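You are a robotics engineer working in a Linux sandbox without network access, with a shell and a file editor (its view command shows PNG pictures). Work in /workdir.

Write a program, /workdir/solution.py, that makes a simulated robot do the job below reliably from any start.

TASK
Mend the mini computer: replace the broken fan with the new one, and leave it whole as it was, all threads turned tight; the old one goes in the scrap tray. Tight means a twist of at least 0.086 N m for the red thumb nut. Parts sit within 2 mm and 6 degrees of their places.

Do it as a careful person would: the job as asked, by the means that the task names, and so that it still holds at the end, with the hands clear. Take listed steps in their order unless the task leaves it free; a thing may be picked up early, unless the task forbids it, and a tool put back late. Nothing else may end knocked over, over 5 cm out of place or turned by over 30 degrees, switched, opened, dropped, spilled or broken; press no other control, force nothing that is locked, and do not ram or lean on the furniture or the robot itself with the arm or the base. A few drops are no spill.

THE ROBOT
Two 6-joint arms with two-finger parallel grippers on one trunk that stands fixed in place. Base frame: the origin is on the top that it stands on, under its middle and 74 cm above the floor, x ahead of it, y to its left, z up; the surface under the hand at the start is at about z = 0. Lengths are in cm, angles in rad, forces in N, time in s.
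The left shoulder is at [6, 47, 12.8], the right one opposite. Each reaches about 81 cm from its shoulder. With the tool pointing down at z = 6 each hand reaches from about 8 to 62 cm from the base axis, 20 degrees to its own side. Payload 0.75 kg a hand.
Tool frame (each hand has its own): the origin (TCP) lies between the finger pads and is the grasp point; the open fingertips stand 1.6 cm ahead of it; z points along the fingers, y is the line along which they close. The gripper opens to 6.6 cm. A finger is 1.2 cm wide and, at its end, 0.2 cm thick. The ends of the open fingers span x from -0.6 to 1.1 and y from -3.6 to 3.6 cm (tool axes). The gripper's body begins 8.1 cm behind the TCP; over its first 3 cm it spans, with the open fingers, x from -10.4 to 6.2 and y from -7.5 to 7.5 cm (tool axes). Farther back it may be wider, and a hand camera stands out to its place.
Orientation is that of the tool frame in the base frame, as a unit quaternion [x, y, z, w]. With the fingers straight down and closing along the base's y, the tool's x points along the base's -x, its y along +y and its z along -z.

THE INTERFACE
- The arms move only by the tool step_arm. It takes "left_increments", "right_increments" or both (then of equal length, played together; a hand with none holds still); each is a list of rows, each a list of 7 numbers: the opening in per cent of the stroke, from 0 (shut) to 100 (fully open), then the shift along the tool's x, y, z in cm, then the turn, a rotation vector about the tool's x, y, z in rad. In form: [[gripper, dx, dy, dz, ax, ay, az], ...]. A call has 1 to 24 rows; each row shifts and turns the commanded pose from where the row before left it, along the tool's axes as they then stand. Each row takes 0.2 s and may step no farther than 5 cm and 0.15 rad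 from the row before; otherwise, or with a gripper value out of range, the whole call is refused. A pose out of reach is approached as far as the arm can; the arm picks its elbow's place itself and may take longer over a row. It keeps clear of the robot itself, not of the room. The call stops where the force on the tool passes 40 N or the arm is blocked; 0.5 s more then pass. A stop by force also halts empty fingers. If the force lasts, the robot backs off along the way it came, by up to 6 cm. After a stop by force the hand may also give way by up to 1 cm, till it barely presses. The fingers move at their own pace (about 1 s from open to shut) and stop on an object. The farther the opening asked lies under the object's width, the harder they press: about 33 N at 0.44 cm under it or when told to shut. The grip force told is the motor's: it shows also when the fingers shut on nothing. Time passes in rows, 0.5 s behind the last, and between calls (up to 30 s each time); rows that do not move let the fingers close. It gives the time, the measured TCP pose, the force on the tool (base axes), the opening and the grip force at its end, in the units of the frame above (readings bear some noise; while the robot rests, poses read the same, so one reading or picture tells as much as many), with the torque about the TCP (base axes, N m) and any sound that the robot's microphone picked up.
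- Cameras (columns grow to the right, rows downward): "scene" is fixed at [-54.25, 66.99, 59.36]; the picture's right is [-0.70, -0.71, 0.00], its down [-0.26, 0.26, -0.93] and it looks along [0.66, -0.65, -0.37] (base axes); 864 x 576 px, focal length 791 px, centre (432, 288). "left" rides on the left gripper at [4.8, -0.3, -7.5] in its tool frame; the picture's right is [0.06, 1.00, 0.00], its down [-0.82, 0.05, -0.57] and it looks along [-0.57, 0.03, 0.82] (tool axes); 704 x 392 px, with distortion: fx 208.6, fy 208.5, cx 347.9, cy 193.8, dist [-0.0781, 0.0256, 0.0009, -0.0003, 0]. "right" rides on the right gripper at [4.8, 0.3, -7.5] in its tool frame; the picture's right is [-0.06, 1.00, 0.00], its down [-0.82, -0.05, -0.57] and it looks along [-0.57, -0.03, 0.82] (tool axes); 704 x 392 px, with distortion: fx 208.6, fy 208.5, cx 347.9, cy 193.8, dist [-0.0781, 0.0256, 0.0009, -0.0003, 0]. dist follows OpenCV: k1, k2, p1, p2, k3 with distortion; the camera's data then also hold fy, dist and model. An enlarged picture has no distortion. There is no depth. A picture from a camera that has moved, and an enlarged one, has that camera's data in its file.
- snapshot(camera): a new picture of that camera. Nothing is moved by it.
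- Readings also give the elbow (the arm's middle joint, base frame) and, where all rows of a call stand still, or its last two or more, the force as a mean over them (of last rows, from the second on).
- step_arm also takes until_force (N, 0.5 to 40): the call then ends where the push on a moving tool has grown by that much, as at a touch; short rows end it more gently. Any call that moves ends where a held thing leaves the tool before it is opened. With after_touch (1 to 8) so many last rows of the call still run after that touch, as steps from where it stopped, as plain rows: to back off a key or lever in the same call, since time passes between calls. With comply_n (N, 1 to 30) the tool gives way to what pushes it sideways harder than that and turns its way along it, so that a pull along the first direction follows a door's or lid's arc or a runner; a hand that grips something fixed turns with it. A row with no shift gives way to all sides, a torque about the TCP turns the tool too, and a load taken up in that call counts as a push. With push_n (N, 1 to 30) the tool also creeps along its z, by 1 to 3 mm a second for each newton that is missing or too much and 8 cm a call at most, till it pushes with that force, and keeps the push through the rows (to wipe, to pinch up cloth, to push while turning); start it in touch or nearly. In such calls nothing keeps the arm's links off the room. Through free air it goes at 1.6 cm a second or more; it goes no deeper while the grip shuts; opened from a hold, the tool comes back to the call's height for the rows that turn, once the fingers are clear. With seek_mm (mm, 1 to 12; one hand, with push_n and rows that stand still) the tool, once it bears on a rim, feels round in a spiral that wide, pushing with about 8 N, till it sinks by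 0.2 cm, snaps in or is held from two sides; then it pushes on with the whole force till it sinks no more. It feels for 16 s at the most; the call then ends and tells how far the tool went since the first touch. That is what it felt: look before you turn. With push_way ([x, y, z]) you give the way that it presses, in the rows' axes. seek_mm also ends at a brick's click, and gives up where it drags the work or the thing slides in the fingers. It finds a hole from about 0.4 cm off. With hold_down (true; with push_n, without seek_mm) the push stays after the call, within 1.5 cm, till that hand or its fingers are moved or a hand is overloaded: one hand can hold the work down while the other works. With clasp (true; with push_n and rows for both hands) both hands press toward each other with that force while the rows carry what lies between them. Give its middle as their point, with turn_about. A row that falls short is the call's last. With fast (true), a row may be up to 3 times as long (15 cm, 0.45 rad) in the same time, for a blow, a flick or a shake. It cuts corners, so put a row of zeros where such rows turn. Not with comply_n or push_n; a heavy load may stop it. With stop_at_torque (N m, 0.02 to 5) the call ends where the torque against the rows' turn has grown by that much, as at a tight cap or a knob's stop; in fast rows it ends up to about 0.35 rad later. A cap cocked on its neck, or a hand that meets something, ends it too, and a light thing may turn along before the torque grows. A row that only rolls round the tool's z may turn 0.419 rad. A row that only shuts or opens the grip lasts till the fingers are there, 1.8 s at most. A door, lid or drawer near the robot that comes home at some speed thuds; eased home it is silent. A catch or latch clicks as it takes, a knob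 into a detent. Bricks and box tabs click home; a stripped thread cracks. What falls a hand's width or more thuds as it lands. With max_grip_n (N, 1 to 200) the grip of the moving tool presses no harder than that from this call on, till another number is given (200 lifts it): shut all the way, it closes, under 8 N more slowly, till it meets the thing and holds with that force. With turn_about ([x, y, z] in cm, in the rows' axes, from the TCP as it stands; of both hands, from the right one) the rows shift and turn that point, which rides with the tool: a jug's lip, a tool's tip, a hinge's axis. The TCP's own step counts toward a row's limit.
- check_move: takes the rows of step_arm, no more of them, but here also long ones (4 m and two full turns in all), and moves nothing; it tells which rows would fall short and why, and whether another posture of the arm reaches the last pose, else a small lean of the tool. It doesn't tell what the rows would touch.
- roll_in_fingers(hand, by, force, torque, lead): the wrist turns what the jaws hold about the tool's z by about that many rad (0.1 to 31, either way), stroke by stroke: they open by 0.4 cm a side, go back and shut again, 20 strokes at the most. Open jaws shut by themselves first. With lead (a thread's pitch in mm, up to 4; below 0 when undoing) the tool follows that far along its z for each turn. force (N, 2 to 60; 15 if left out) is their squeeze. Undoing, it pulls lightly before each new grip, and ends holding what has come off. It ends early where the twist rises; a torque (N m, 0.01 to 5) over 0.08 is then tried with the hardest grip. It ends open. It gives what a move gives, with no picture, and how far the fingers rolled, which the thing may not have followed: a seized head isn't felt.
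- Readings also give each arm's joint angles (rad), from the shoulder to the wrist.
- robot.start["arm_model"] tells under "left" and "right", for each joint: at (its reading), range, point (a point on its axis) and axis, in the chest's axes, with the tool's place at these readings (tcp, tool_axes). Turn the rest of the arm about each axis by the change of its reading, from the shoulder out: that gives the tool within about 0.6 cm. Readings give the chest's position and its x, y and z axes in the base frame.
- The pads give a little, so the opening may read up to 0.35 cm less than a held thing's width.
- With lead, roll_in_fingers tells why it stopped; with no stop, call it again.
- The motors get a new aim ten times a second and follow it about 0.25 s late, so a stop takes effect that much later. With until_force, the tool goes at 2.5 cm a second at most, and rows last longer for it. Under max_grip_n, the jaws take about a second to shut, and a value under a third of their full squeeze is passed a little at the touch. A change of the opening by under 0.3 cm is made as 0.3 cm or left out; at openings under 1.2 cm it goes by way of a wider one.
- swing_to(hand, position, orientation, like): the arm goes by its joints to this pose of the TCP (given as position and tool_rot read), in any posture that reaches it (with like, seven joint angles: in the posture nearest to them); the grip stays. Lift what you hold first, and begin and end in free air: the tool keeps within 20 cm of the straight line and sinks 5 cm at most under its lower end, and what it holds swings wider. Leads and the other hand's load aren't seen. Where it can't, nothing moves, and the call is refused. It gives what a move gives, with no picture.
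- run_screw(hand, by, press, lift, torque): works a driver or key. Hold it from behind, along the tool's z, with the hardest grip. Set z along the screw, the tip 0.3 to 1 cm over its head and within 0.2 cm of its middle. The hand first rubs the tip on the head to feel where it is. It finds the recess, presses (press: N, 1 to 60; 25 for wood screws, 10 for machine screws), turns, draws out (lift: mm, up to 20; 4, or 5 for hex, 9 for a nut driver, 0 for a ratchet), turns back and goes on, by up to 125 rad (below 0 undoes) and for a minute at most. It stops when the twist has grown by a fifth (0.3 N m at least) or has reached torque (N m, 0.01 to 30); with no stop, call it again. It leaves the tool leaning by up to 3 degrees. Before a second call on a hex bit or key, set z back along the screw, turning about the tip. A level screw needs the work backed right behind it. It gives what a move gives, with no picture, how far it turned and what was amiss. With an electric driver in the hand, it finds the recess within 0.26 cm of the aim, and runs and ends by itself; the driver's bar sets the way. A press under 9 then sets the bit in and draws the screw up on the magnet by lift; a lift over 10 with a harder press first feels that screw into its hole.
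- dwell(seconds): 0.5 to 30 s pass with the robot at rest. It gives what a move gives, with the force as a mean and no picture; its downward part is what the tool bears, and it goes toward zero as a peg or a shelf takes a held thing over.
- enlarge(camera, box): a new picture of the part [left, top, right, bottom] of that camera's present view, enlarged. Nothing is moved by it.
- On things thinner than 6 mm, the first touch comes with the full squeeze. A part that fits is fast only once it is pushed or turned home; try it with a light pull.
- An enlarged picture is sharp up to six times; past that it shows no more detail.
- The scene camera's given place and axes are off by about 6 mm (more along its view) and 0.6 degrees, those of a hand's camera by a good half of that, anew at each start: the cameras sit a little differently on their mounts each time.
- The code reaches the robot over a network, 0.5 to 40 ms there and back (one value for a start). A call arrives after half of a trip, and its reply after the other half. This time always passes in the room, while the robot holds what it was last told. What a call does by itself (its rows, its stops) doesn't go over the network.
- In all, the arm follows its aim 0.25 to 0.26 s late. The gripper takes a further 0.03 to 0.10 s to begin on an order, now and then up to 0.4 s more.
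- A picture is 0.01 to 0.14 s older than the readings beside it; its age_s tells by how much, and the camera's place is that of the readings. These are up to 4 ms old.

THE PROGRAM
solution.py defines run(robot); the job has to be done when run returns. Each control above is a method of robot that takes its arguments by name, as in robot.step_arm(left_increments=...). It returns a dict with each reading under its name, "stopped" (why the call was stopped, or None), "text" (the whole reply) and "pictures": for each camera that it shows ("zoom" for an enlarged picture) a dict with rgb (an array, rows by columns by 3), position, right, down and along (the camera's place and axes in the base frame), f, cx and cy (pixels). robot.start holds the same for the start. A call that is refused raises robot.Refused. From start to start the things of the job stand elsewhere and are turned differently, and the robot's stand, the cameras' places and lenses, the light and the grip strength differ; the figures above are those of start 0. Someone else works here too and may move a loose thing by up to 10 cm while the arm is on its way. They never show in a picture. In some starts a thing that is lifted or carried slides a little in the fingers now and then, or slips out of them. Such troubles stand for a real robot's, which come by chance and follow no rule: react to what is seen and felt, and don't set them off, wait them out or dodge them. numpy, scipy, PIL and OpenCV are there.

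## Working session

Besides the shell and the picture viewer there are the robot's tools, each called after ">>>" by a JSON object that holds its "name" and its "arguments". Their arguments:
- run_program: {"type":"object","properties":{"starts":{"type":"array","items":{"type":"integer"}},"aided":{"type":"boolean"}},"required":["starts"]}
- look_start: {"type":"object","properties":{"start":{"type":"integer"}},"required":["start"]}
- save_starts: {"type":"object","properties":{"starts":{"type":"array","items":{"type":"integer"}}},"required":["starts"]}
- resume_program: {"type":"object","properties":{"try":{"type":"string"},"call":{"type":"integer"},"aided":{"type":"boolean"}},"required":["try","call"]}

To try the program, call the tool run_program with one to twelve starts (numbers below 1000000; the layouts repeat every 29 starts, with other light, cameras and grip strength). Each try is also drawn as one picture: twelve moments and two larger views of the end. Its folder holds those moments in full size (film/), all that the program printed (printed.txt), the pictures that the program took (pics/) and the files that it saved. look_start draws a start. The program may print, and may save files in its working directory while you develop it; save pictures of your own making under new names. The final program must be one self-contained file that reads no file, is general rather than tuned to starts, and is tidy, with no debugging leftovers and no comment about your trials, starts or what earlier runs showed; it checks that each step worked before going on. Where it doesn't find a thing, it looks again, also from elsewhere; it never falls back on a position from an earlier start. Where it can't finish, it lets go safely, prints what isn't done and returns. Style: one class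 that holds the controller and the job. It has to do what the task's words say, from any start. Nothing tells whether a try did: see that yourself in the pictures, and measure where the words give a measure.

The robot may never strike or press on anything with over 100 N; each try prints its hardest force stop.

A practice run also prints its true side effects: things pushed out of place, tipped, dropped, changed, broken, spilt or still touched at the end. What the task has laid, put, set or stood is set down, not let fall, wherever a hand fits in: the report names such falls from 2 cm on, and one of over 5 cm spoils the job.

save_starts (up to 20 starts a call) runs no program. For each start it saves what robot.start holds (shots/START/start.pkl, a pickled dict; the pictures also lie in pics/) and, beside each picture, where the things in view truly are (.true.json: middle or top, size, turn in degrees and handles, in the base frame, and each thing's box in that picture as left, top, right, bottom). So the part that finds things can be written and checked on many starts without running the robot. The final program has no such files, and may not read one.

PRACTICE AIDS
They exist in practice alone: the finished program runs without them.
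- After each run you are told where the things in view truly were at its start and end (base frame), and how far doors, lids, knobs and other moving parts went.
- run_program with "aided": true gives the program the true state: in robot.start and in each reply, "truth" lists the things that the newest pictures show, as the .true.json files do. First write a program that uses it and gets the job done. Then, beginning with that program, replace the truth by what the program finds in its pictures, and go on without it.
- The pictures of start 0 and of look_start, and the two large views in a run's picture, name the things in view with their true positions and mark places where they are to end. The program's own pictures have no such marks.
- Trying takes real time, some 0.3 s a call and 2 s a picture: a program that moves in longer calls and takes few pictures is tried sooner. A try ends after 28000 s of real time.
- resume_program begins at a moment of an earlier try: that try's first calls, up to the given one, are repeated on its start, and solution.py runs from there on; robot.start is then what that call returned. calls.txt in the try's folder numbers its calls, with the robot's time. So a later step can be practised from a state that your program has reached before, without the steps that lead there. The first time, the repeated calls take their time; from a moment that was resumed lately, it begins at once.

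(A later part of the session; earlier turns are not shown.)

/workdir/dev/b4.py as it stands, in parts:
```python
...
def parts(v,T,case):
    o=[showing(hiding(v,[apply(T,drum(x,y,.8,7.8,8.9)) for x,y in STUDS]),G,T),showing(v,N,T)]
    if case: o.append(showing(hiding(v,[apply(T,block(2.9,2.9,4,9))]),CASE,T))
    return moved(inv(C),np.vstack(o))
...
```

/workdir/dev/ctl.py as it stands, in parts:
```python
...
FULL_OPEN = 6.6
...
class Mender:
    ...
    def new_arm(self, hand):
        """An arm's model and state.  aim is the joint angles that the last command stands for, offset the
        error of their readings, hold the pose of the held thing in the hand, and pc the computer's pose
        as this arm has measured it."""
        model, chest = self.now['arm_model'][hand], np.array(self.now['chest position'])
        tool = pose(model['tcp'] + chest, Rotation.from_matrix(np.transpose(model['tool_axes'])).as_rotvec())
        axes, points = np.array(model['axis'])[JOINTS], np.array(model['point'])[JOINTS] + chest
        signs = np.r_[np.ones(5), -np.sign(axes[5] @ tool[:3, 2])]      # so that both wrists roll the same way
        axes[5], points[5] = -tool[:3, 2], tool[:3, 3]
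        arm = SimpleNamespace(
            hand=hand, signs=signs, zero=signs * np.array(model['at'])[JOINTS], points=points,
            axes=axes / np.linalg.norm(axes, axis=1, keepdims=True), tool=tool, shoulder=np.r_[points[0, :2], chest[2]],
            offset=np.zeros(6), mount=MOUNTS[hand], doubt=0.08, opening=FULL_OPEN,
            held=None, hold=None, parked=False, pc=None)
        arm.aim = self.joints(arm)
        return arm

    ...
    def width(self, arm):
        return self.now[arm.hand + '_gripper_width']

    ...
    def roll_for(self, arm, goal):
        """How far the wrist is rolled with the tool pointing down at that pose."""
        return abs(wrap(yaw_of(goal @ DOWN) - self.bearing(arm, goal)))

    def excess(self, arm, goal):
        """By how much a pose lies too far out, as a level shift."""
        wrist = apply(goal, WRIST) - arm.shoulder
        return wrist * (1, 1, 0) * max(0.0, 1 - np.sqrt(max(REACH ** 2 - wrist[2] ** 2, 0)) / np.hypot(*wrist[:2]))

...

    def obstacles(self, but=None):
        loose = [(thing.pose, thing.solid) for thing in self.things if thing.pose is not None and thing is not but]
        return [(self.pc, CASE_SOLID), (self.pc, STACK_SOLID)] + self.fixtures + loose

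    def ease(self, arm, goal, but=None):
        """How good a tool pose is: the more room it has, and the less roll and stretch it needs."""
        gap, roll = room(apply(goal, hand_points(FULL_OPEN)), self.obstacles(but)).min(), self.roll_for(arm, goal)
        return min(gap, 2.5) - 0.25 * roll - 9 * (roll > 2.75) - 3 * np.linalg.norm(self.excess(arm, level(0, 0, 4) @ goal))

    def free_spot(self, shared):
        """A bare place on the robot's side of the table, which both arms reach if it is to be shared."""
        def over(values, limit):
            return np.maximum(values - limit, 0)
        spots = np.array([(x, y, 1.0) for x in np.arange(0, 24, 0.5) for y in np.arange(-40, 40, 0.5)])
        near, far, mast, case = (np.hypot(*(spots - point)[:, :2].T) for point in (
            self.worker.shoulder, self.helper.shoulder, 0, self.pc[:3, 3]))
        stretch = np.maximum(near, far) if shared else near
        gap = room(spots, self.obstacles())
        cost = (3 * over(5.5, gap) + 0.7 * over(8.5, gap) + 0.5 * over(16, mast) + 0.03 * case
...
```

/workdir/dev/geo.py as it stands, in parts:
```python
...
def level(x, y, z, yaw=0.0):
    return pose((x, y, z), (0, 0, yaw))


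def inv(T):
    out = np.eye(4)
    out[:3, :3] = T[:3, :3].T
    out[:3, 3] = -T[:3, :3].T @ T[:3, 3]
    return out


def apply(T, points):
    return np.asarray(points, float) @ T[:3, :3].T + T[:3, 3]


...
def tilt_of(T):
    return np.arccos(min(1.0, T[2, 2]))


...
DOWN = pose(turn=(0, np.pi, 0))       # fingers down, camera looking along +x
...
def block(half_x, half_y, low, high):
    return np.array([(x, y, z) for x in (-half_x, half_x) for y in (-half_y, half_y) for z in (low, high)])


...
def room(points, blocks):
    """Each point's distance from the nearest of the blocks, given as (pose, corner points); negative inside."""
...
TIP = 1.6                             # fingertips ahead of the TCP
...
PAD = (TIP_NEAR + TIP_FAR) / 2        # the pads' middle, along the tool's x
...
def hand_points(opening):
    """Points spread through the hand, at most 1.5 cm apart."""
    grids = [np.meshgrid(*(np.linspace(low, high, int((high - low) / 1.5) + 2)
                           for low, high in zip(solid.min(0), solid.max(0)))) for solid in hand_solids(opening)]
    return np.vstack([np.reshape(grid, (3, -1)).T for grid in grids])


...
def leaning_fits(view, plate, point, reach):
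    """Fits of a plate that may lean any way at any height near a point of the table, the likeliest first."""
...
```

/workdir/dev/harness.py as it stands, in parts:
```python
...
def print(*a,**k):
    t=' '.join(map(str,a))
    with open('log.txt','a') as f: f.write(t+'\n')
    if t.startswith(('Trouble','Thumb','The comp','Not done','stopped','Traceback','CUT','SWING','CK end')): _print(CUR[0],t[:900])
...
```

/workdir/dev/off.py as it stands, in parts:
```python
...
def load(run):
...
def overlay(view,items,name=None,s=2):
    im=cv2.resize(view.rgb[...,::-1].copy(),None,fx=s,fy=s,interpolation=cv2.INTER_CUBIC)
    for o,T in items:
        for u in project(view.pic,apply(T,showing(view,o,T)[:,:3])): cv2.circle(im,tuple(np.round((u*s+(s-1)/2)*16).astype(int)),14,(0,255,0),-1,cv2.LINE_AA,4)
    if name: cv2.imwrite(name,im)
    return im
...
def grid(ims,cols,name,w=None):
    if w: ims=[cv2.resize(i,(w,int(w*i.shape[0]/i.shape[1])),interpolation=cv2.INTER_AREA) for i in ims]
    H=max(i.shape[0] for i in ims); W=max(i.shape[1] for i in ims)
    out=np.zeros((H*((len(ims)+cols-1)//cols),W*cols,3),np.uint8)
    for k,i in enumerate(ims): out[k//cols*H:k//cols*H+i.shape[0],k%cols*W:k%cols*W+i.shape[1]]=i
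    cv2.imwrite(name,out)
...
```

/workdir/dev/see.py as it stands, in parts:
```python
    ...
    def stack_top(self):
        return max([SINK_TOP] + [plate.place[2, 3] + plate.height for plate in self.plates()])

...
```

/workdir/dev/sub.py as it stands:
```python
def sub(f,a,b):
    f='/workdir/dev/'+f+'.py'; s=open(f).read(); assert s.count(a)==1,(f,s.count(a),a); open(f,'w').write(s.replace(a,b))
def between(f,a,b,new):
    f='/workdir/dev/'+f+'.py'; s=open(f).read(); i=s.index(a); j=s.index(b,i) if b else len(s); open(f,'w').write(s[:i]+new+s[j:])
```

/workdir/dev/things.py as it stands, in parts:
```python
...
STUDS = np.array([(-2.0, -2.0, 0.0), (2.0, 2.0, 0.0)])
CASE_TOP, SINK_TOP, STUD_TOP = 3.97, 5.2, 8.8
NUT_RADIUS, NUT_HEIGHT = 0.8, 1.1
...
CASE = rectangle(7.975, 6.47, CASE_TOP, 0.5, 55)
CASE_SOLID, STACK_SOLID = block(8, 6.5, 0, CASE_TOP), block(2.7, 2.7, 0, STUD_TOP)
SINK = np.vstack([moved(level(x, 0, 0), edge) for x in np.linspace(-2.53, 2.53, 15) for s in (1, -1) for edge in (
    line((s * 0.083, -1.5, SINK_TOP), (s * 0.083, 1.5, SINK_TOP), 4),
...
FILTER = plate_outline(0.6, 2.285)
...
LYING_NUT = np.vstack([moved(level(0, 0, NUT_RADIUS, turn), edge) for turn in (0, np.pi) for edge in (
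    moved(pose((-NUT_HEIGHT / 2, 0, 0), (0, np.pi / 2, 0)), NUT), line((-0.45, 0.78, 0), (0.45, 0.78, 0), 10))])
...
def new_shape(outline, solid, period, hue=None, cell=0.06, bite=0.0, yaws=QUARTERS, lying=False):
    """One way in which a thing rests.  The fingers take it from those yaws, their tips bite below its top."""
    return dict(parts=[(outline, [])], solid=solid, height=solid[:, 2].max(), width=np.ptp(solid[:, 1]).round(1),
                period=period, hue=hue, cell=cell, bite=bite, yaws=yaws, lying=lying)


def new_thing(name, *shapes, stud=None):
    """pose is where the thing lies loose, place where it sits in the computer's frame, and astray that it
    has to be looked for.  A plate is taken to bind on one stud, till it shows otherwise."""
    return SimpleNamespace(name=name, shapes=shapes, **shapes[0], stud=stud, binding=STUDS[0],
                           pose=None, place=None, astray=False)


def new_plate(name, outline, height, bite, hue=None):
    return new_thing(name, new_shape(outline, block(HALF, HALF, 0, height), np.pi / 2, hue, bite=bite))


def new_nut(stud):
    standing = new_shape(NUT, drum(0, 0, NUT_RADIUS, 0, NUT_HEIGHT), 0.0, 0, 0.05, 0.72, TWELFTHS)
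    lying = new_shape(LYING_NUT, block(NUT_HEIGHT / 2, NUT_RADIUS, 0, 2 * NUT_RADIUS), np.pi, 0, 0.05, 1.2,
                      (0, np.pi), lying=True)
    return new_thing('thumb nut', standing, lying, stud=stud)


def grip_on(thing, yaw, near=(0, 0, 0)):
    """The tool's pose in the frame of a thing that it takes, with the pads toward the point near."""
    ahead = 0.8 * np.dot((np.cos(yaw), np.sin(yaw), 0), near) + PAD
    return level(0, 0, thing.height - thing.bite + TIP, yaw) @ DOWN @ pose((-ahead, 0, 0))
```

```bash
cd /workdir/dev; sed -n 245,265p ctl.py; echo -------; sed -n 1,70p see.py; echo ------; cat harness.py mk.py sub.py; cat z3.py z4.py z5.py
```

```text
    def ease(self, arm, goal, but=None):
        """How good a tool pose is: the more room it has, and the less roll and stretch it needs."""
        gap, roll = room(apply(goal, hand_points(FULL_OPEN)), self.obstacles(but)).min(), self.roll_for(arm, goal)
        return min(gap, 2.5) - 0.25 * roll - 9 * (roll > 2.75) - 3 * np.linalg.norm(self.excess(arm, level(0, 0, 4) @ goal))

    def free_spot(self, shared):
        """A bare place on the robot's side of the table, which both arms reach if it is to be shared."""
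        def over(values, limit):
            return np.maximum(values - limit, 0)
        spots = np.array([(x, y, 1.0) for x in np.arange(0, 24, 0.5) for y in np.arange(-40, 40, 0.5)])
        near, far, mast, case = (np.hypot(*(spots - point)[:, :2].T) for point in (
            self.worker.shoulder, self.helper.shoulder, 0, self.pc[:3, 3]))
        stretch = np.maximum(near, far) if shared else near
        gap = room(spots, self.obstacles())
        cost = (3 * over(5.5, gap) + 0.7 * over(8.5, gap) + 0.5 * over(16, mast) + 0.03 * case
                + 1.2 * over(25, np.minimum(near, far)) + 0.5 * over(spots[:, 0], 19)
                + 0.1 * over(stretch, 40) + over(stretch, 54) + 9 * over(stretch, 56.4))
        if not shared:
            cost += 0.5 * over(self.distance(self.helper, self.pc) + 5, far) + 2 * over(spots[:, 0], 19)
        return level(*spots[cost.argmin(), :2], 0)
-------

    # ------------------------------------------------------------ cameras
    def look(self, eye, points=None):
        """A picture of a hand's or the scene's camera, enlarged around the given points if there are any."""
        if points is None:
            pic = self.robot.snapshot(camera=eye.hand)['pictures'][eye.hand]
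            eye.lens = {key: value for key, value in pic.items() if key != 'rgb'}
            eye.size = np.array(np.shape(pic['rgb'])[1::-1])
        if eye is self.scene:
            turn = Rotation.from_matrix(np.transpose([eye.lens[axis] for axis in ('right', 'down', 'along')]))
            camera, fingers = pose(eye.lens['position']) @ eye.turn @ pose(turn=turn.as_rotvec()), []
        else:
            camera = self.tool(eye) @ eye.mount
            fingers = [apply(inv(eye.mount), solid) for solid in finger_solids(self.width(eye))]
        if points is not None:
            u = project(eye.lens, apply(inv(camera), points))
            low, high = np.clip(u.min(0), 0, eye.size - 40), np.clip(u.max(0), 40, eye.size)
            half = eye.size * np.clip(((high - low) / eye.size).max(), 0.19, 0.7) / 2
            middle = np.clip((low + high) / 2, half, eye.size - half)
            box = [int(v) for v in (*(middle - half), *(middle + half))]
            pic = self.robot.enlarge(camera=eye.hand, box=box)['pictures']['zoom']
        return view_of(pic, camera, fingers)

    def past_load(self, eye, view):
        return hiding(view, [apply(inv(eye.mount) @ eye.hold, eye.held.solid)]) if eye.held else view

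    def find_mount(self, arm):
        """Measure from the open fingers where the camera sits on the hand, against another background
        if need be."""
        self.jaws(arm, FULL_OPEN)
        outline, spread = finger_outline(self.width(arm)), (0.4, 0.4, 0.4, 0.003, 0.003, 0.006)
        for roll in (arm.aim[5], 1.2, -1.2, 2.4):
            self.roll(arm, roll)
            arm.mount = MOUNTS[arm.hand]
            for points, step in ((None, 0.55), (apply(self.tool(arm), block(1.5, 3.9, 0, 2.2)), 0.2)):
                view = view_of(self.look(arm, points).pic, None)
                T, share = best_of(fit(view, outline, inv(pose(shift) @ arm.mount), spread, (12, 9, 6, 4, 3, 2, 2))
                                   for shift in product((0, -step, step), repeat=3))
                arm.mount = inv(T) if share else arm.mount
            print('mount', arm.hand, arm.mount[:3, 3].round(2), np.degrees(turn_of(inv(arm.mount) @ MOUNTS[arm.hand])).round(2), share)  #D
            keep(view, 'mount', T=inv(arm.mount), items=[(outline, inv(arm.mount))])  #D
            if share > 0.8:
                return
        raise RuntimeError(f'the {arm.hand} fingers are not to be seen')

    def gauge(self, arm):
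        """Find the errors of an arm's joint readings by looking at the computer from several sides."""
        sightings, arm.doubt = [], 0.08
        for height, side, roll, lean in ((19, 0, 0, 0), (15, 0, 0, 0), (16, 4, -0.8, 0), (16, -4, 0.8, 0),
                                         (12, 0, 1.5, 0), (12, 0, -2.0, 0), (15, 0, 0, 0.6)):
            if lean and arm is self.worker:
                continue
            self.travel(arm, self.over_computer(arm, height, side, roll, lean))
            if not sightings:
                self.find_mount(arm)
            view = self.see_computer(arm, 1.2 if sightings else 6.0)
            sightings.append((self.joints(arm), arm.mount @ view.computer))
            self.pc, misfit = self.fit_offsets(arm, sightings)
            arm.doubt = 0.02
        if misfit > 2.5:
            raise RuntimeError(f'the views of the {arm.hand} camera do not agree')
        arm.doubt, arm.pc = 0.01, self.pc

    def over_computer(self, arm, height, side, roll, lean):
        """A tool pose that points at the computer's top, leaning at least as far as the arm's reach needs."""
        middle = level(*self.pc[:2, 3], 8, self.bearing(arm, self.pc))
        for tilt in np.arange(lean, 1.0, 0.05):
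            goal = middle @ pose(turn=(0, -tilt, 0)) @ level(abs(side) / 2, side, height - 8 + 4 * tilt, roll) @ DOWN
            if not self.excess(arm, goal).any():
                break
------

import pickle,base64,zlib,traceback,time
np.set_printoptions(precision=3,suppress=True,linewidth=220)
MM=np.array([10,10,10,57.3,57.3,57.3])
_print=print; BRIEF=[]
def print(*a,**k):
    t=' '.join(map(str,a))
    with open('log.txt','a') as f: f.write(t+'\n')
    if t.startswith(('Trouble','Thumb','The comp','Not done','stopped','Traceback','CUT','SWING','CK end')): _print(CUR[0],t[:900])
CUR=[0]
class Counter:
    def __init__(s,robot,n): s.r=robot; s.n=n; s.start=robot.start; s.Refused=robot.Refused; s.truth=robot.start.get('truth')
    def __getattr__(s,name):
        f=getattr(s.r,name)
        def g(**k):
            r=f(**k); s.n+=1
            if 'truth' in r: s.truth=r['truth']
            for l in r['text'].split('\n'):
                if 'sound' in l or 'heard' in l: print('SOUND',s.n,l)
            return r
        return g
class Stop(Exception): pass
CK={}; VIEWS=[]; T0=time.time(); FAILS=[]
def ck(m,name):
    d={k:v for k,v in vars(m).items() if k!='robot' and not callable(v)}
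    d['now']={k:v for k,v in d['now'].items() if k!='pictures'}
    CK[name]=(m.robot.n,pickle.dumps(d)); print('CK',name,'call',m.robot.n,'t',m.now['t'],'real',round(time.time()-T0),flush=True)
def keep(view,tag,**k):
    VIEWS.append(dict(tag=str(len(VIEWS)),kind=tag,pic={a:b for a,b in view.pic.items() if a!='rgb'},png=cv2.imencode('.png',view.rgb)[1],camera=view.camera,free=cv2.imencode('.png',view.free)[1],**k))
def begin(m,k,name):
    if k<getattr(m,'step',0): return False
    m.step=CUR[0]=k; print('=====',k,name); ck(m,str(k))
    if k>=UNTIL: raise Stop()
    return True
def fail(m,trouble):
    FAILS.append(trouble); print('FAIL at call',m.robot.n,' < '.join(f'{f.name}:{f.lineno}' for f in traceback.extract_tb(trouble.__traceback__)[::-1]))
    ck(m,f'f{len(FAILS)}')
    if len(FAILS)>=MAXFAIL: raise Stop()
def say(m,tag,hand='left'):
    print(tag,'|',' | '.join(l for l in m.now['text'].split('\n') if not l.startswith(('right_' if hand=='left' else 'left_','chest',hand+'_elbow',hand+' joints'))))
def exp(m): m.mend()
def run(robot):
    if STATE:
        m=Mender.__new__(Mender); m.__dict__.update(pickle.loads(zlib.decompress(base64.b64decode(STATE[1])))); m.robot=Counter(robot,STATE[0])
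    else: m=Mender(Counter(robot,0))
    try: exp(m)
    except Stop: print('stopped')
    except Exception as e: print('Traceback',repr(e)[:200]); print(' ',traceback.format_exc())
    ck(m,'end')
    pickle.dump(CK,open('ck.pkl','wb')); pickle.dump(VIEWS,open('views.pkl','wb'))
"""usage: [UNTIL=k] [MAXFAIL=n] [EXP=x.py] mk.py [run checkpoint] | mk.py final  -> solution.py"""
import sys,base64,zlib,pickle,os
src=''.join(open('/workdir/dev/'+p+'.py').read() for p in('geo','things','ctl','see','job'))
if sys.argv[1:]==['final']:
    src=''.join(l for l in src.splitlines(True) if not l.rstrip().endswith('#D'))
else:
    state=None
    if len(sys.argv)>1:
        ck=pickle.load(open(f'/workdir/runs/{sys.argv[1]}/ck.pkl','rb'))
        if len(sys.argv)==2: print({k:v[0] for k,v in ck.items()}); sys.exit()
        n,blob=ck[sys.argv[2]]; state=(n,base64.b64encode(zlib.compress(blob)).decode()); print('resume at call',n)
    E=os.environ.get
    src+=f"\nSTATE={state!r}\nUNTIL={E('UNTIL',99)}\nMAXFAIL={E('MAXFAIL',4)}\n"+open('/workdir/dev/harness.py').read()
    if E('EXP'): src+=open('/workdir/dev/'+E('EXP')).read()
compile(src,'solution.py','exec')
open('/workdir/solution.py','w').write(src)
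def sub(f,a,b):
    f='/workdir/dev/'+f+'.py'; s=open(f).read(); assert s.count(a)==1,(f,s.count(a),a); open(f,'w').write(s.replace(a,b))
def between(f,a,b,new):
    f='/workdir/dev/'+f+'.py'; s=open(f).read(); i=s.index(a); j=s.index(b,i) if b else len(s); open(f,'w').write(s[:i]+new+s[j:])
def tell(m,tag):
    m.look(m.scene)
    _print(tag,[(t['centre'],t['tilt']) for t in m.robot.truth if 'nut' in t['name'] and t['centre'][2]<7] if m.robot.truth else '', 'lying' if m.nuts[0].lying else 'standing')
def topple(m,nut,h,tilt,side):
    arm=m.worker
    m.fetch(arm,nut)
    spot=m.free_spot(False)
    m.travel(arm,spot@level(0,0,h,m.bearing(arm,spot)+side)@pose(turn=(0,-tilt,0))@DOWN)
    m.jaws(arm,3.0)
def exp(m):
    nut=m.nuts[0]
    for k,(h,tilt,side) in enumerate(((4,0.9,1.5),(5,0.8,-1.5),(8,0.7,1.2),(13,0.3,1.0),(4,0.9,-1.4),(13,0.5,0))):
        CUR[0]=k
        topple(m,nut,h,tilt,side); m.free_hands(); m.withdraw(); tell(m,f'{k} dropped'); ck(m,f'd{k}')
        for n in range(4):
            try: m.regain(); break
            except (RuntimeError,m.robot.Refused) as e:
                print('Trouble:',e,' < '.join(f.name for f in traceback.extract_tb(e.__traceback__)[::-1])); 
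        else: return
        m.withdraw(); tell(m,f'{k} regained'); ck(m,f'r{k}')
def tell(m,tag,name):
    m.look(m.scene)
    for t in m.robot.truth or []:
        if name in t['name']: _print(tag,t['name'],apply(inv(flat(m.pc)),t['centre']).round(1),'tilt',t['tilt'],'z',t['foot_top_z'])
def drop(m,th,d,way):
    arm=m.worker
    m.fetch(arm,th)
    m.travel(arm,level(*apply(flat(m.pc),(d*np.cos(way),d*np.sin(way),0))[:2],CLEAR,m.bearing(arm,m.pc)+0.3)@DOWN@pose((-arm.hold[0,3],0,0)))
    m.jaws(arm,FULL_OPEN if th.stud is None else 3.0)
def recover(m):
    for n in range(3):
        try: m.regain(); return True
        except (RuntimeError,m.robot.Refused) as e:
            print('Trouble:',e,' < '.join(f.name for f in traceback.extract_tb(e.__traceback__)[::-1]))
def series(m,th,name,L):
    for k,(d,way) in enumerate(L):
        CUR[0]=k
        if th.place is not None: (m.lift_off if th.stud is None else m.unscrew)(th)
        ck(m,f'h{k}')
        drop(m,th,d,way); m.free_hands(); m.withdraw(); tell(m,f'{k} dropped {d}',name); ck(m,f'd{k}')
        if not recover(m): return
        m.withdraw(); tell(m,f'{k} regained',name); ck(m,f'r{k}')
def exp(m):
    series(m,m.filter,'filter',[(5.5,0),(9.5,0),(0.5,2),(8.5,0),(2,-1),(3.5,0.5),(7,-1.57)])
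def tell(m,tag,name):
    m.look(m.scene)
    for t in m.robot.truth or []:
        if name in t['name']: _print(tag,t['name'],apply(inv(flat(m.pc)),t['centre']).round(1),'tilt',t['tilt'],'z',t['foot_top_z'])
def exp(m):
    arm=m.worker; th=m.filter; last=th.pose
    over = level(*last[:2, 3], 21, m.bearing(arm, last))
    for ahead, side in ((3, 0), (-6, 4), (10, -4)):
        m.travel(arm,over @ level(ahead, side, 0) @ DOWN); m.look(arm)
        keep(m.look(arm,apply(last,block(8,8,0,8))),'lean',last=last)
```

>>> {"name": "resume_program", "arguments": {"try": "045_start48", "call": 291, "aided": true}}

```text
start 48: the program ran to its end; ended at 699 s after 9 calls; force stops 0; side effects: none; picture: runs/046_start48/film.png
truly, at the start (base frame, cm): mini computer middle [27.0, 1.7, 4.4], turned -106.0 degrees; new fan middle [6.0, -8.6, 0.8], turned -65.0 degrees; dust filter middle [27.0, 1.7, 7.0], turned -106.0 degrees; finger guard middle [27.0, 1.7, 7.5], turned -106.0 degrees; red thumb nut middle [25.6, 4.2, 8.3], turned -106.0 degrees; red thumb nut middle [28.4, -0.8, 8.3], turned -106.0 degrees; broken fan middle [27.0, 1.7, 5.9], turned -106.0 degrees; scrap tray top [25.6, -28.2, 0.4], turned -94.0 degrees; leaflet middle [51.1, 5.7, 13.3], turned -77.0 degrees; scrap tray middle [25.6, -28.2, 1.4], turned -94.0 degrees
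truly, at the end (base frame, cm): mini computer middle [27.0, 1.7, 4.4], turned -106.0 degrees; new fan middle [6.0, -8.6, 0.8], turned -65.0 degrees; dust filter middle [25.1, -2.5, 5.9], turned 146.0 degrees; finger guard middle [5.8, 15.3, 0.3], turned 120.0 degrees; red thumb nut middle [14.1, 11.2, 0.6], turned -143.0 degrees; red thumb nut middle [18.8, 19.7, 0.6], turned -136.0 degrees; broken fan middle [27.0, 1.7, 6.0], turned -106.0 degrees; scrap tray top [25.6, -28.2, 0.4], turned -94.0 degrees; scrap tray middle [25.6, -28.2, 1.4], turned -94.0 degrees; leaflet middle [51.1, 5.7, 13.3], turned -77.0 degrees
0 CK end call 300 t 699.3 real 150
```

```bash
cd /workdir; cat dev/off.py dev/v.py; cat > dev/t46.py <<'E'
import sys,time
exec(open('/workdir/dev/off.py').read())
V=load('046_start48')
print([(v.kind if hasattr(v,'kind') else v['kind']) for v in V])
E
python3 dev/t46.py
```

```text
# offline helpers
import pickle,sys,os
exec(open('/workdir/dev/geo.py').read()); exec(open('/workdir/dev/things.py').read())
np.set_printoptions(precision=3,suppress=True,linewidth=200)
def load(run):
    out={}
    for v in pickle.load(open(f'/workdir/runs/{run}/views.pkl','rb')):
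        pic=dict(v['pic'],rgb=cv2.imdecode(v['png'],1))
        w=view_of(pic,v['camera']); w.free=cv2.imdecode(v['free'],0)
        for k in v:
            if k not in('pic','png','free','camera'): setattr(w,k,v[k])
        out[v['tag']]=w
    return out
def overlay(view,items,name=None,s=2):
    im=cv2.resize(view.rgb[...,::-1].copy(),None,fx=s,fy=s,interpolation=cv2.INTER_CUBIC)
    for o,T in items:
        for u in project(view.pic,apply(T,showing(view,o,T)[:,:3])): cv2.circle(im,tuple(np.round((u*s+(s-1)/2)*16).astype(int)),14,(0,255,0),-1,cv2.LINE_AA,4)
    if name: cv2.imwrite(name,im)
    return im
def rect(view,T,z,half,cell,c=(0,0)):
    g=np.arange(-half,half+cell/2,cell); x,y=np.meshgrid(g+c[0],-g+c[1])
    u=project(view.pic,apply(T,np.stack([x,y,0*x+z],-1))).astype(np.float32)
    return cv2.remap(view.rgb[...,::-1].copy(),u[...,0],u[...,1],cv2.INTER_CUBIC)
def grid(ims,cols,name,w=None):
    if w: ims=[cv2.resize(i,(w,int(w*i.shape[0]/i.shape[1])),interpolation=cv2.INTER_AREA) for i in ims]
    H=max(i.shape[0] for i in ims); W=max(i.shape[1] for i in ims)
    out=np.zeros((H*((len(ims)+cols-1)//cols),W*cols,3),np.uint8)
    for k,i in enumerate(ims): out[k//cols*H:k//cols*H+i.shape[0],k%cols*W:k%cols*W+i.shape[1]]=i
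    cv2.imwrite(name,out)
def shape_fit(model,theta,views,Ts,reaches=(4,3,2,2),sig=None,hide=None,fixT=False):
    """model(theta)->outline (fixed point count). joint fit of theta and poses"""
    theta=np.array(theta,float); t0=theta.copy(); n=len(theta); Ts=list(Ts)
    sig=np.full(n,.3) if sig is None else np.array(sig)
    for reach in reaches:
        o=model(theta); data=[]
        for v,T in zip(views,Ts):
            w=hide(v,T) if hide else v
            oo=np.c_[o[:,:9]]; s=showing(w,oo,T)
            idx=np.nonzero((oo[:,None,:6]==s[None,:,:6]).all(2).any(1))[0]
            e,nn,f=nearest_edges(w,o[idx],T,reach); data.append((idx[f],e[f],nn[f]))
        def res(x):
            o=model(x[:n]); out=[(x[:n]-t0)/sig*.3]
            for k,(v,T,(idx,e,nn)) in enumerate(zip(views,Ts,data)):
                Tk=T if fixT else nudge(T,x[n+6*k:n+6*k+6])
                out.append(((e-project(v.pic,apply(Tk,o[idx,:3])))*nn).sum(1))
            return np.concatenate(out)
        r=least_squares(res,np.r_[theta,np.zeros(0 if fixT else 6*len(Ts))],loss='cauchy',f_scale=.3*reach,x_scale='jac')
        theta=r.x[:n]
        if not fixT: Ts=[nudge(T,r.x[n+6*k:n+6*k+6]) for k,T in enumerate(Ts)]
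    print('theta',theta,'median px',np.median(np.abs(r.fun[n:])).round(2))
    return theta,Ts
exec(open('/workdir/dev/off.py').read())
V=load(sys.argv[1])
if len(sys.argv)==2: print(list(V)); sys.exit()
ims=[]
for k in sys.argv[4:]:
    im=overlay(V[k],getattr(V[k],'items',[]) if os.environ.get('O') else []); cv2.putText(im,k,(8,40),0,1.3,(0,255,255),2); ims.append(im)
grid(ims,int(sys.argv[2]),'/workdir/m1.png',int(sys.argv[3]))Traceback (most recent call last):
  File "/workdir/dev/t46.py", line 4, in <module>
    print([(v.kind if hasattr(v,'kind') else v['kind']) for v in V])
                                             ~^^^^^^^^
TypeError: string indices must be integers, not 'str'
```

```bash
cd /workdir; cat > dev/t46.py <<'E'
import sys,time
exec(open('/workdir/dev/off.py').read())
V=load('046_start48')
f=new_plate('dust filter', FILTER, 0.6, 0.42, hue=215)
ims=[]
for k,v in V.items():
    print(k,v.kind,v.rgb.shape,v.last[:3,3])
    t=time.time(); best=(None,0,0)
    for n,(T,share) in enumerate(leaning_fits(v,f,v.last[:2,3],7)):
        if n==0: print('first after',time.time()-t)
        if share>best[1]: best=(T,share,n); print('  ',n,round(share,2),apply(T,(0,0,.3)),np.degrees(tilt_of(T)))
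    print(time.time()-t)
    ims.append(overlay(v,[(f.parts[0][0],inv(v.camera)@best[0])],s=1))
grid(ims,2,'/workdir/m1.png',700)
E
python3 dev/t46.py
```

```text
0 lean (390, 704, 3) [26.053 -2.762  0.   ]
first after 10.498522520065308
   0 0.51 [25.534 -2.008  7.383] 32.70976641361662
   1 0.86 [25.606 -2.481  5.998] 27.55614848205078
15.727607727050781
1 lean (390, 704, 3) [26.053 -2.762  0.   ]
first after 9.134849548339844
   0 0.48 [25.465 -1.913  6.471] 26.827016167420034
   1 0.88 [25.568 -2.481  5.917] 27.348895649846526
14.208439350128174
2 lean (390, 704, 3) [26.053 -2.762  0.   ]
first after 10.252733707427979
   0 0.69 [25.533 -2.27   6.646] 26.14767051950245
   1 0.9 [25.635 -2.498  5.963] 27.196512188257927
15.839499235153198
```

View /workdir/m1.png

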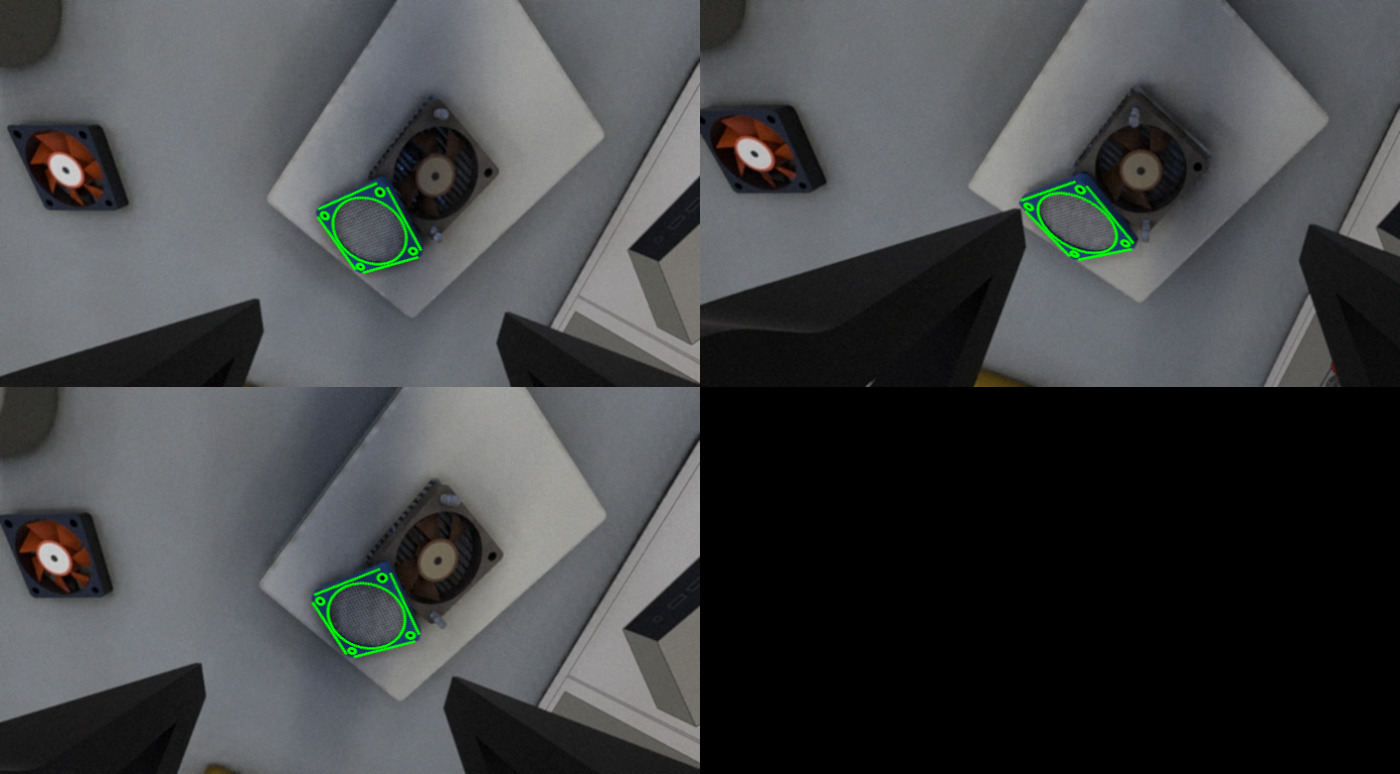

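```bash
cd /workdir; cat runs/039_*/log.txt runs/042_*/log.txt | grep '^  shut' | awk '{print $2}' | sort -n | uniq -c | awk '{printf "%s:%s ", $2,$1}'; echo; cat dev/p3.py | head -30; ls dev/old
```

```text
1.44:16 1.45:23 1.46:62 1.47:56 1.48:97 1.49:32 1.5:315 1.51:114 1.52:76 1.53:9 1.54:10 4.86:6 4.87:26 4.88:54 4.89:14 4.9:31 4.91:24 4.92:14 4.93:11 4.94:3 
__name__='x'
exec(open('/workdir/dev/b5.py').read())
exec(open('/workdir/solution.py').read())
print=_print
import time
for s in map(int,sys.argv[1:] or range(29)):
    d=layout(s); st=pickle.load(open(f'/workdir/shots/{s}/start.pkl','rb'))
    m=Mender(SimpleNamespace(start=st)); P=lambda n:level(*d[n]['centre'][:2],0,np.radians(d[n]['yaw']))
    m.search=lambda *a:P('mini computer'); m.find_computer()
    m.new_fan.pose=P('new fan'); m.tray.pose=P('scrap tray') if 'scrap tray' in d else None
    for th in (*m.nuts,m.guard,m.filter):
        th.place=None; th.pose=m.free_spot(False)
    print(s,end=' ')
    t=time.process_time(); grip,*press=m.plan_hold(m.old_fan); t=time.process_time()-t
    arm=m.helper; outset=pressing(*press,1); wrist=pose(apply(outset,WRIST))
    q0=inverse(arm,level(*wrist[:2,3],19,m.bearing(arm,wrist))@DOWN,np.array([arm.aim[0],0,1.3,0,1.8,0]))
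    q=inverse(arm,outset,np.r_[q0[:3],0,-.8,0]); qs=[q]
    for b in(.8,.6,.4,.2,0): qs.append(inverse(arm,pressing(*press,b),qs[-1]))
    low=min(apply(forward(arm,q0+(q-q0)*k)[0],hand_points(0))[:,2].min() for k in np.linspace(0,1,11))
    print('      t',round(t,1),qs[0].round(1),qs[-1].round(1),'low',low.round(1),flush=True)
ctl.py
geo.py
harness.py
job.py
mk.py
things.py
v32
v34
v39
v42
v45
```

```bash
cd /workdir/dev; cat > e47.py <<'E'
exec(open('/workdir/dev/sub.py').read())
# things
between('things','def grip_on',None,'''def grip_on(thing, yaw, near=(0, 0, 0), pitch=0.0):
    """The tool's pose in the frame of a thing that it takes, with the pads toward the point near."""
    ahead = 0.8 * np.dot((np.cos(yaw), np.sin(yaw), 0), near) + PAD
    return level(0, 0, thing.height - thing.bite, yaw) @ DOWN @ pose(turn=(0, pitch, 0)) @ pose((-ahead, 0, -TIP))


def span(thing, grip):
    """A thing's width between the fingers."""
    return np.ptp(apply(inv(grip), thing.solid)[:, 1]).round(1)
''')
sub('things','''    return dict(parts=[(outline, [])], solid=solid, height=solid[:, 2].max(), width=np.ptp(solid[:, 1]).round(1),
                period=period, hue=hue, cell=cell, bite=bite, yaws=yaws, lying=lying)''',
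'''    return dict(parts=[(outline, [])], solid=solid, height=solid[:, 2].max(), period=period, hue=hue, cell=cell,
                bite=bite, yaws=yaws, lying=lying)''')
sub('things','''    has to be looked for.  A plate is taken to bind on one stud, till it shows otherwise."""
    return SimpleNamespace(name=name, shapes=shapes, **shapes[0], stud=stud, binding=STUDS[0],
                           pose=None, place=None, astray=False)''',
'''    has to be looked for.  missed lists the tool poses that did not get hold of it.  A plate is taken to
    bind on one stud, till it shows otherwise."""
    return SimpleNamespace(name=name, shapes=shapes, **shapes[0], stud=stud, binding=STUDS[0],
                           pose=None, place=None, astray=False, missed=[])''')
sub('things','''    lying = new_shape(LYING_NUT, block(NUT_HEIGHT / 2, NUT_RADIUS, 0, 2 * NUT_RADIUS), np.pi, 0, 0.05, 1.2,
                      (0, np.pi), lying=True)''',
'''    lying = new_shape(LYING_NUT, block(NUT_HEIGHT / 2, NUT_RADIUS, 0, 2 * NUT_RADIUS), np.pi, 0, 0.05, 1.2, lying=True)''')
sub('things',"CASE_SOLID, STACK_SOLID = block(8, 6.5, 0, CASE_TOP), block(2.7, 2.7, 0, STUD_TOP)",
"CASE_SOLID, STACK_SOLID = block(8, 6.5, 0, CASE_TOP), block(2.7, 2.7, 0, STUD_TOP)\nSTUD_SOLIDS = [block(NUT_RADIUS, NUT_RADIUS, 0, STUD_TOP) + stud for stud in STUDS]")
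# ctl
between('ctl','    def obstacles','    def free_spot','''    def obstacles(self, but=None):
        """Blocks that cover what stands on the table, the computer's case first."""
        computer = [CASE_SOLID, block(2.7, 2.7, 0, self.stack_top()), *STUD_SOLIDS]
        loose = [(thing.pose, thing.solid) for thing in self.things if thing.pose is not None and thing is not but]
        return [(self.pc, solid) for solid in computer] + self.fixtures + loose

    def comfort(self, arm, goal):
        """How well a tool pose suits an arm: the less roll, lean and stretch it needs, the better."""
        roll, stretch = self.roll_for(arm, goal), np.linalg.norm(self.excess(arm, level(0, 0, 4) @ goal))
        return -0.25 * roll - 9 * (roll > 2.75) - 3 * stretch - 2 * tilt_of(goal @ DOWN) ** 2

    def ease(self, arm, goal, width, but=None):
        """How good a tool pose is, by its comfort and the room for the hand, open round a thing of that width."""
        points = apply(goal, hand_points(min(width + 1.6, FULL_OPEN)))
        gap = min(room(points, self.obstacles(but)).min(), points[:, 2].min() + 2.4, 2.5)
        return gap + 3 * min(gap, 0) + self.comfort(arm, goal)

''')
sub('ctl','''offset the
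        error of their readings, hold the pose of the held thing in the hand, and pc the computer's pose
        as this arm has measured it."""''','''offset the
        error of their readings, hold and span the pose and width of the held thing in the hand, and pc the
        computer's pose as this arm has measured it."""''')
sub('ctl',"held=None, hold=None, parked","held=None, hold=None, span=None, parked")
E
python3 e47.py; grep -n "\.width\b[^(]\|holds(\|ease(" *.py | grep -v "^[exzpbt][0-9]" | cut -c1-170
```

```text
ctl.py:253:    def ease(self, arm, goal, width, but=None):
job.py:3:    def holds(self, arm, thing):
job.py:4:        return abs(self.width(arm) - thing.width + 0.1) < 0.35
job.py:11:        if not self.holds(arm, thing):
job.py:24:                       key=lambda grip: self.ease(arm, thing.pose @ grip, thing))
job.py:26:                   key=lambda grip: (self.ease(arm, thing.pose @ grip, thing) + (grip[:3, 0] @ thing.binding > 0)
job.py:27:                                     + self.ease(arm, self.pc @ self.seat(thing) @ grip)))
job.py:30:        self.jaws(arm, min(thing.width + 1.6, FULL_OPEN))
job.py:47:        spot = max(poses, key=lambda T: self.ease(arm, T @ inv(arm.hold), but))
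job.py:59:        if (self.tool(arm) - goal)[2, 3] > 0.6 or not self.holds(arm, thing):
job.py:110:                bound = 0.5 * min(pull[k], 28) + 0.05 * pull[k] - abs(spin) - abs(roll) + self.ease(self.worker, tool)
job.py:280:        self.jaws(arm, nut.width + 1.3)
job.py:405:                                       key=lambda grip: self.ease(arm, self.pc @ plate.place @ grip)))
job.py:452:            elif not self.holds(arm, thing):
see.py:279:        if not self.holds(arm, thing):
x.py:61:def release(m):
x.py:86:    release(m); ck(m,'out')
```

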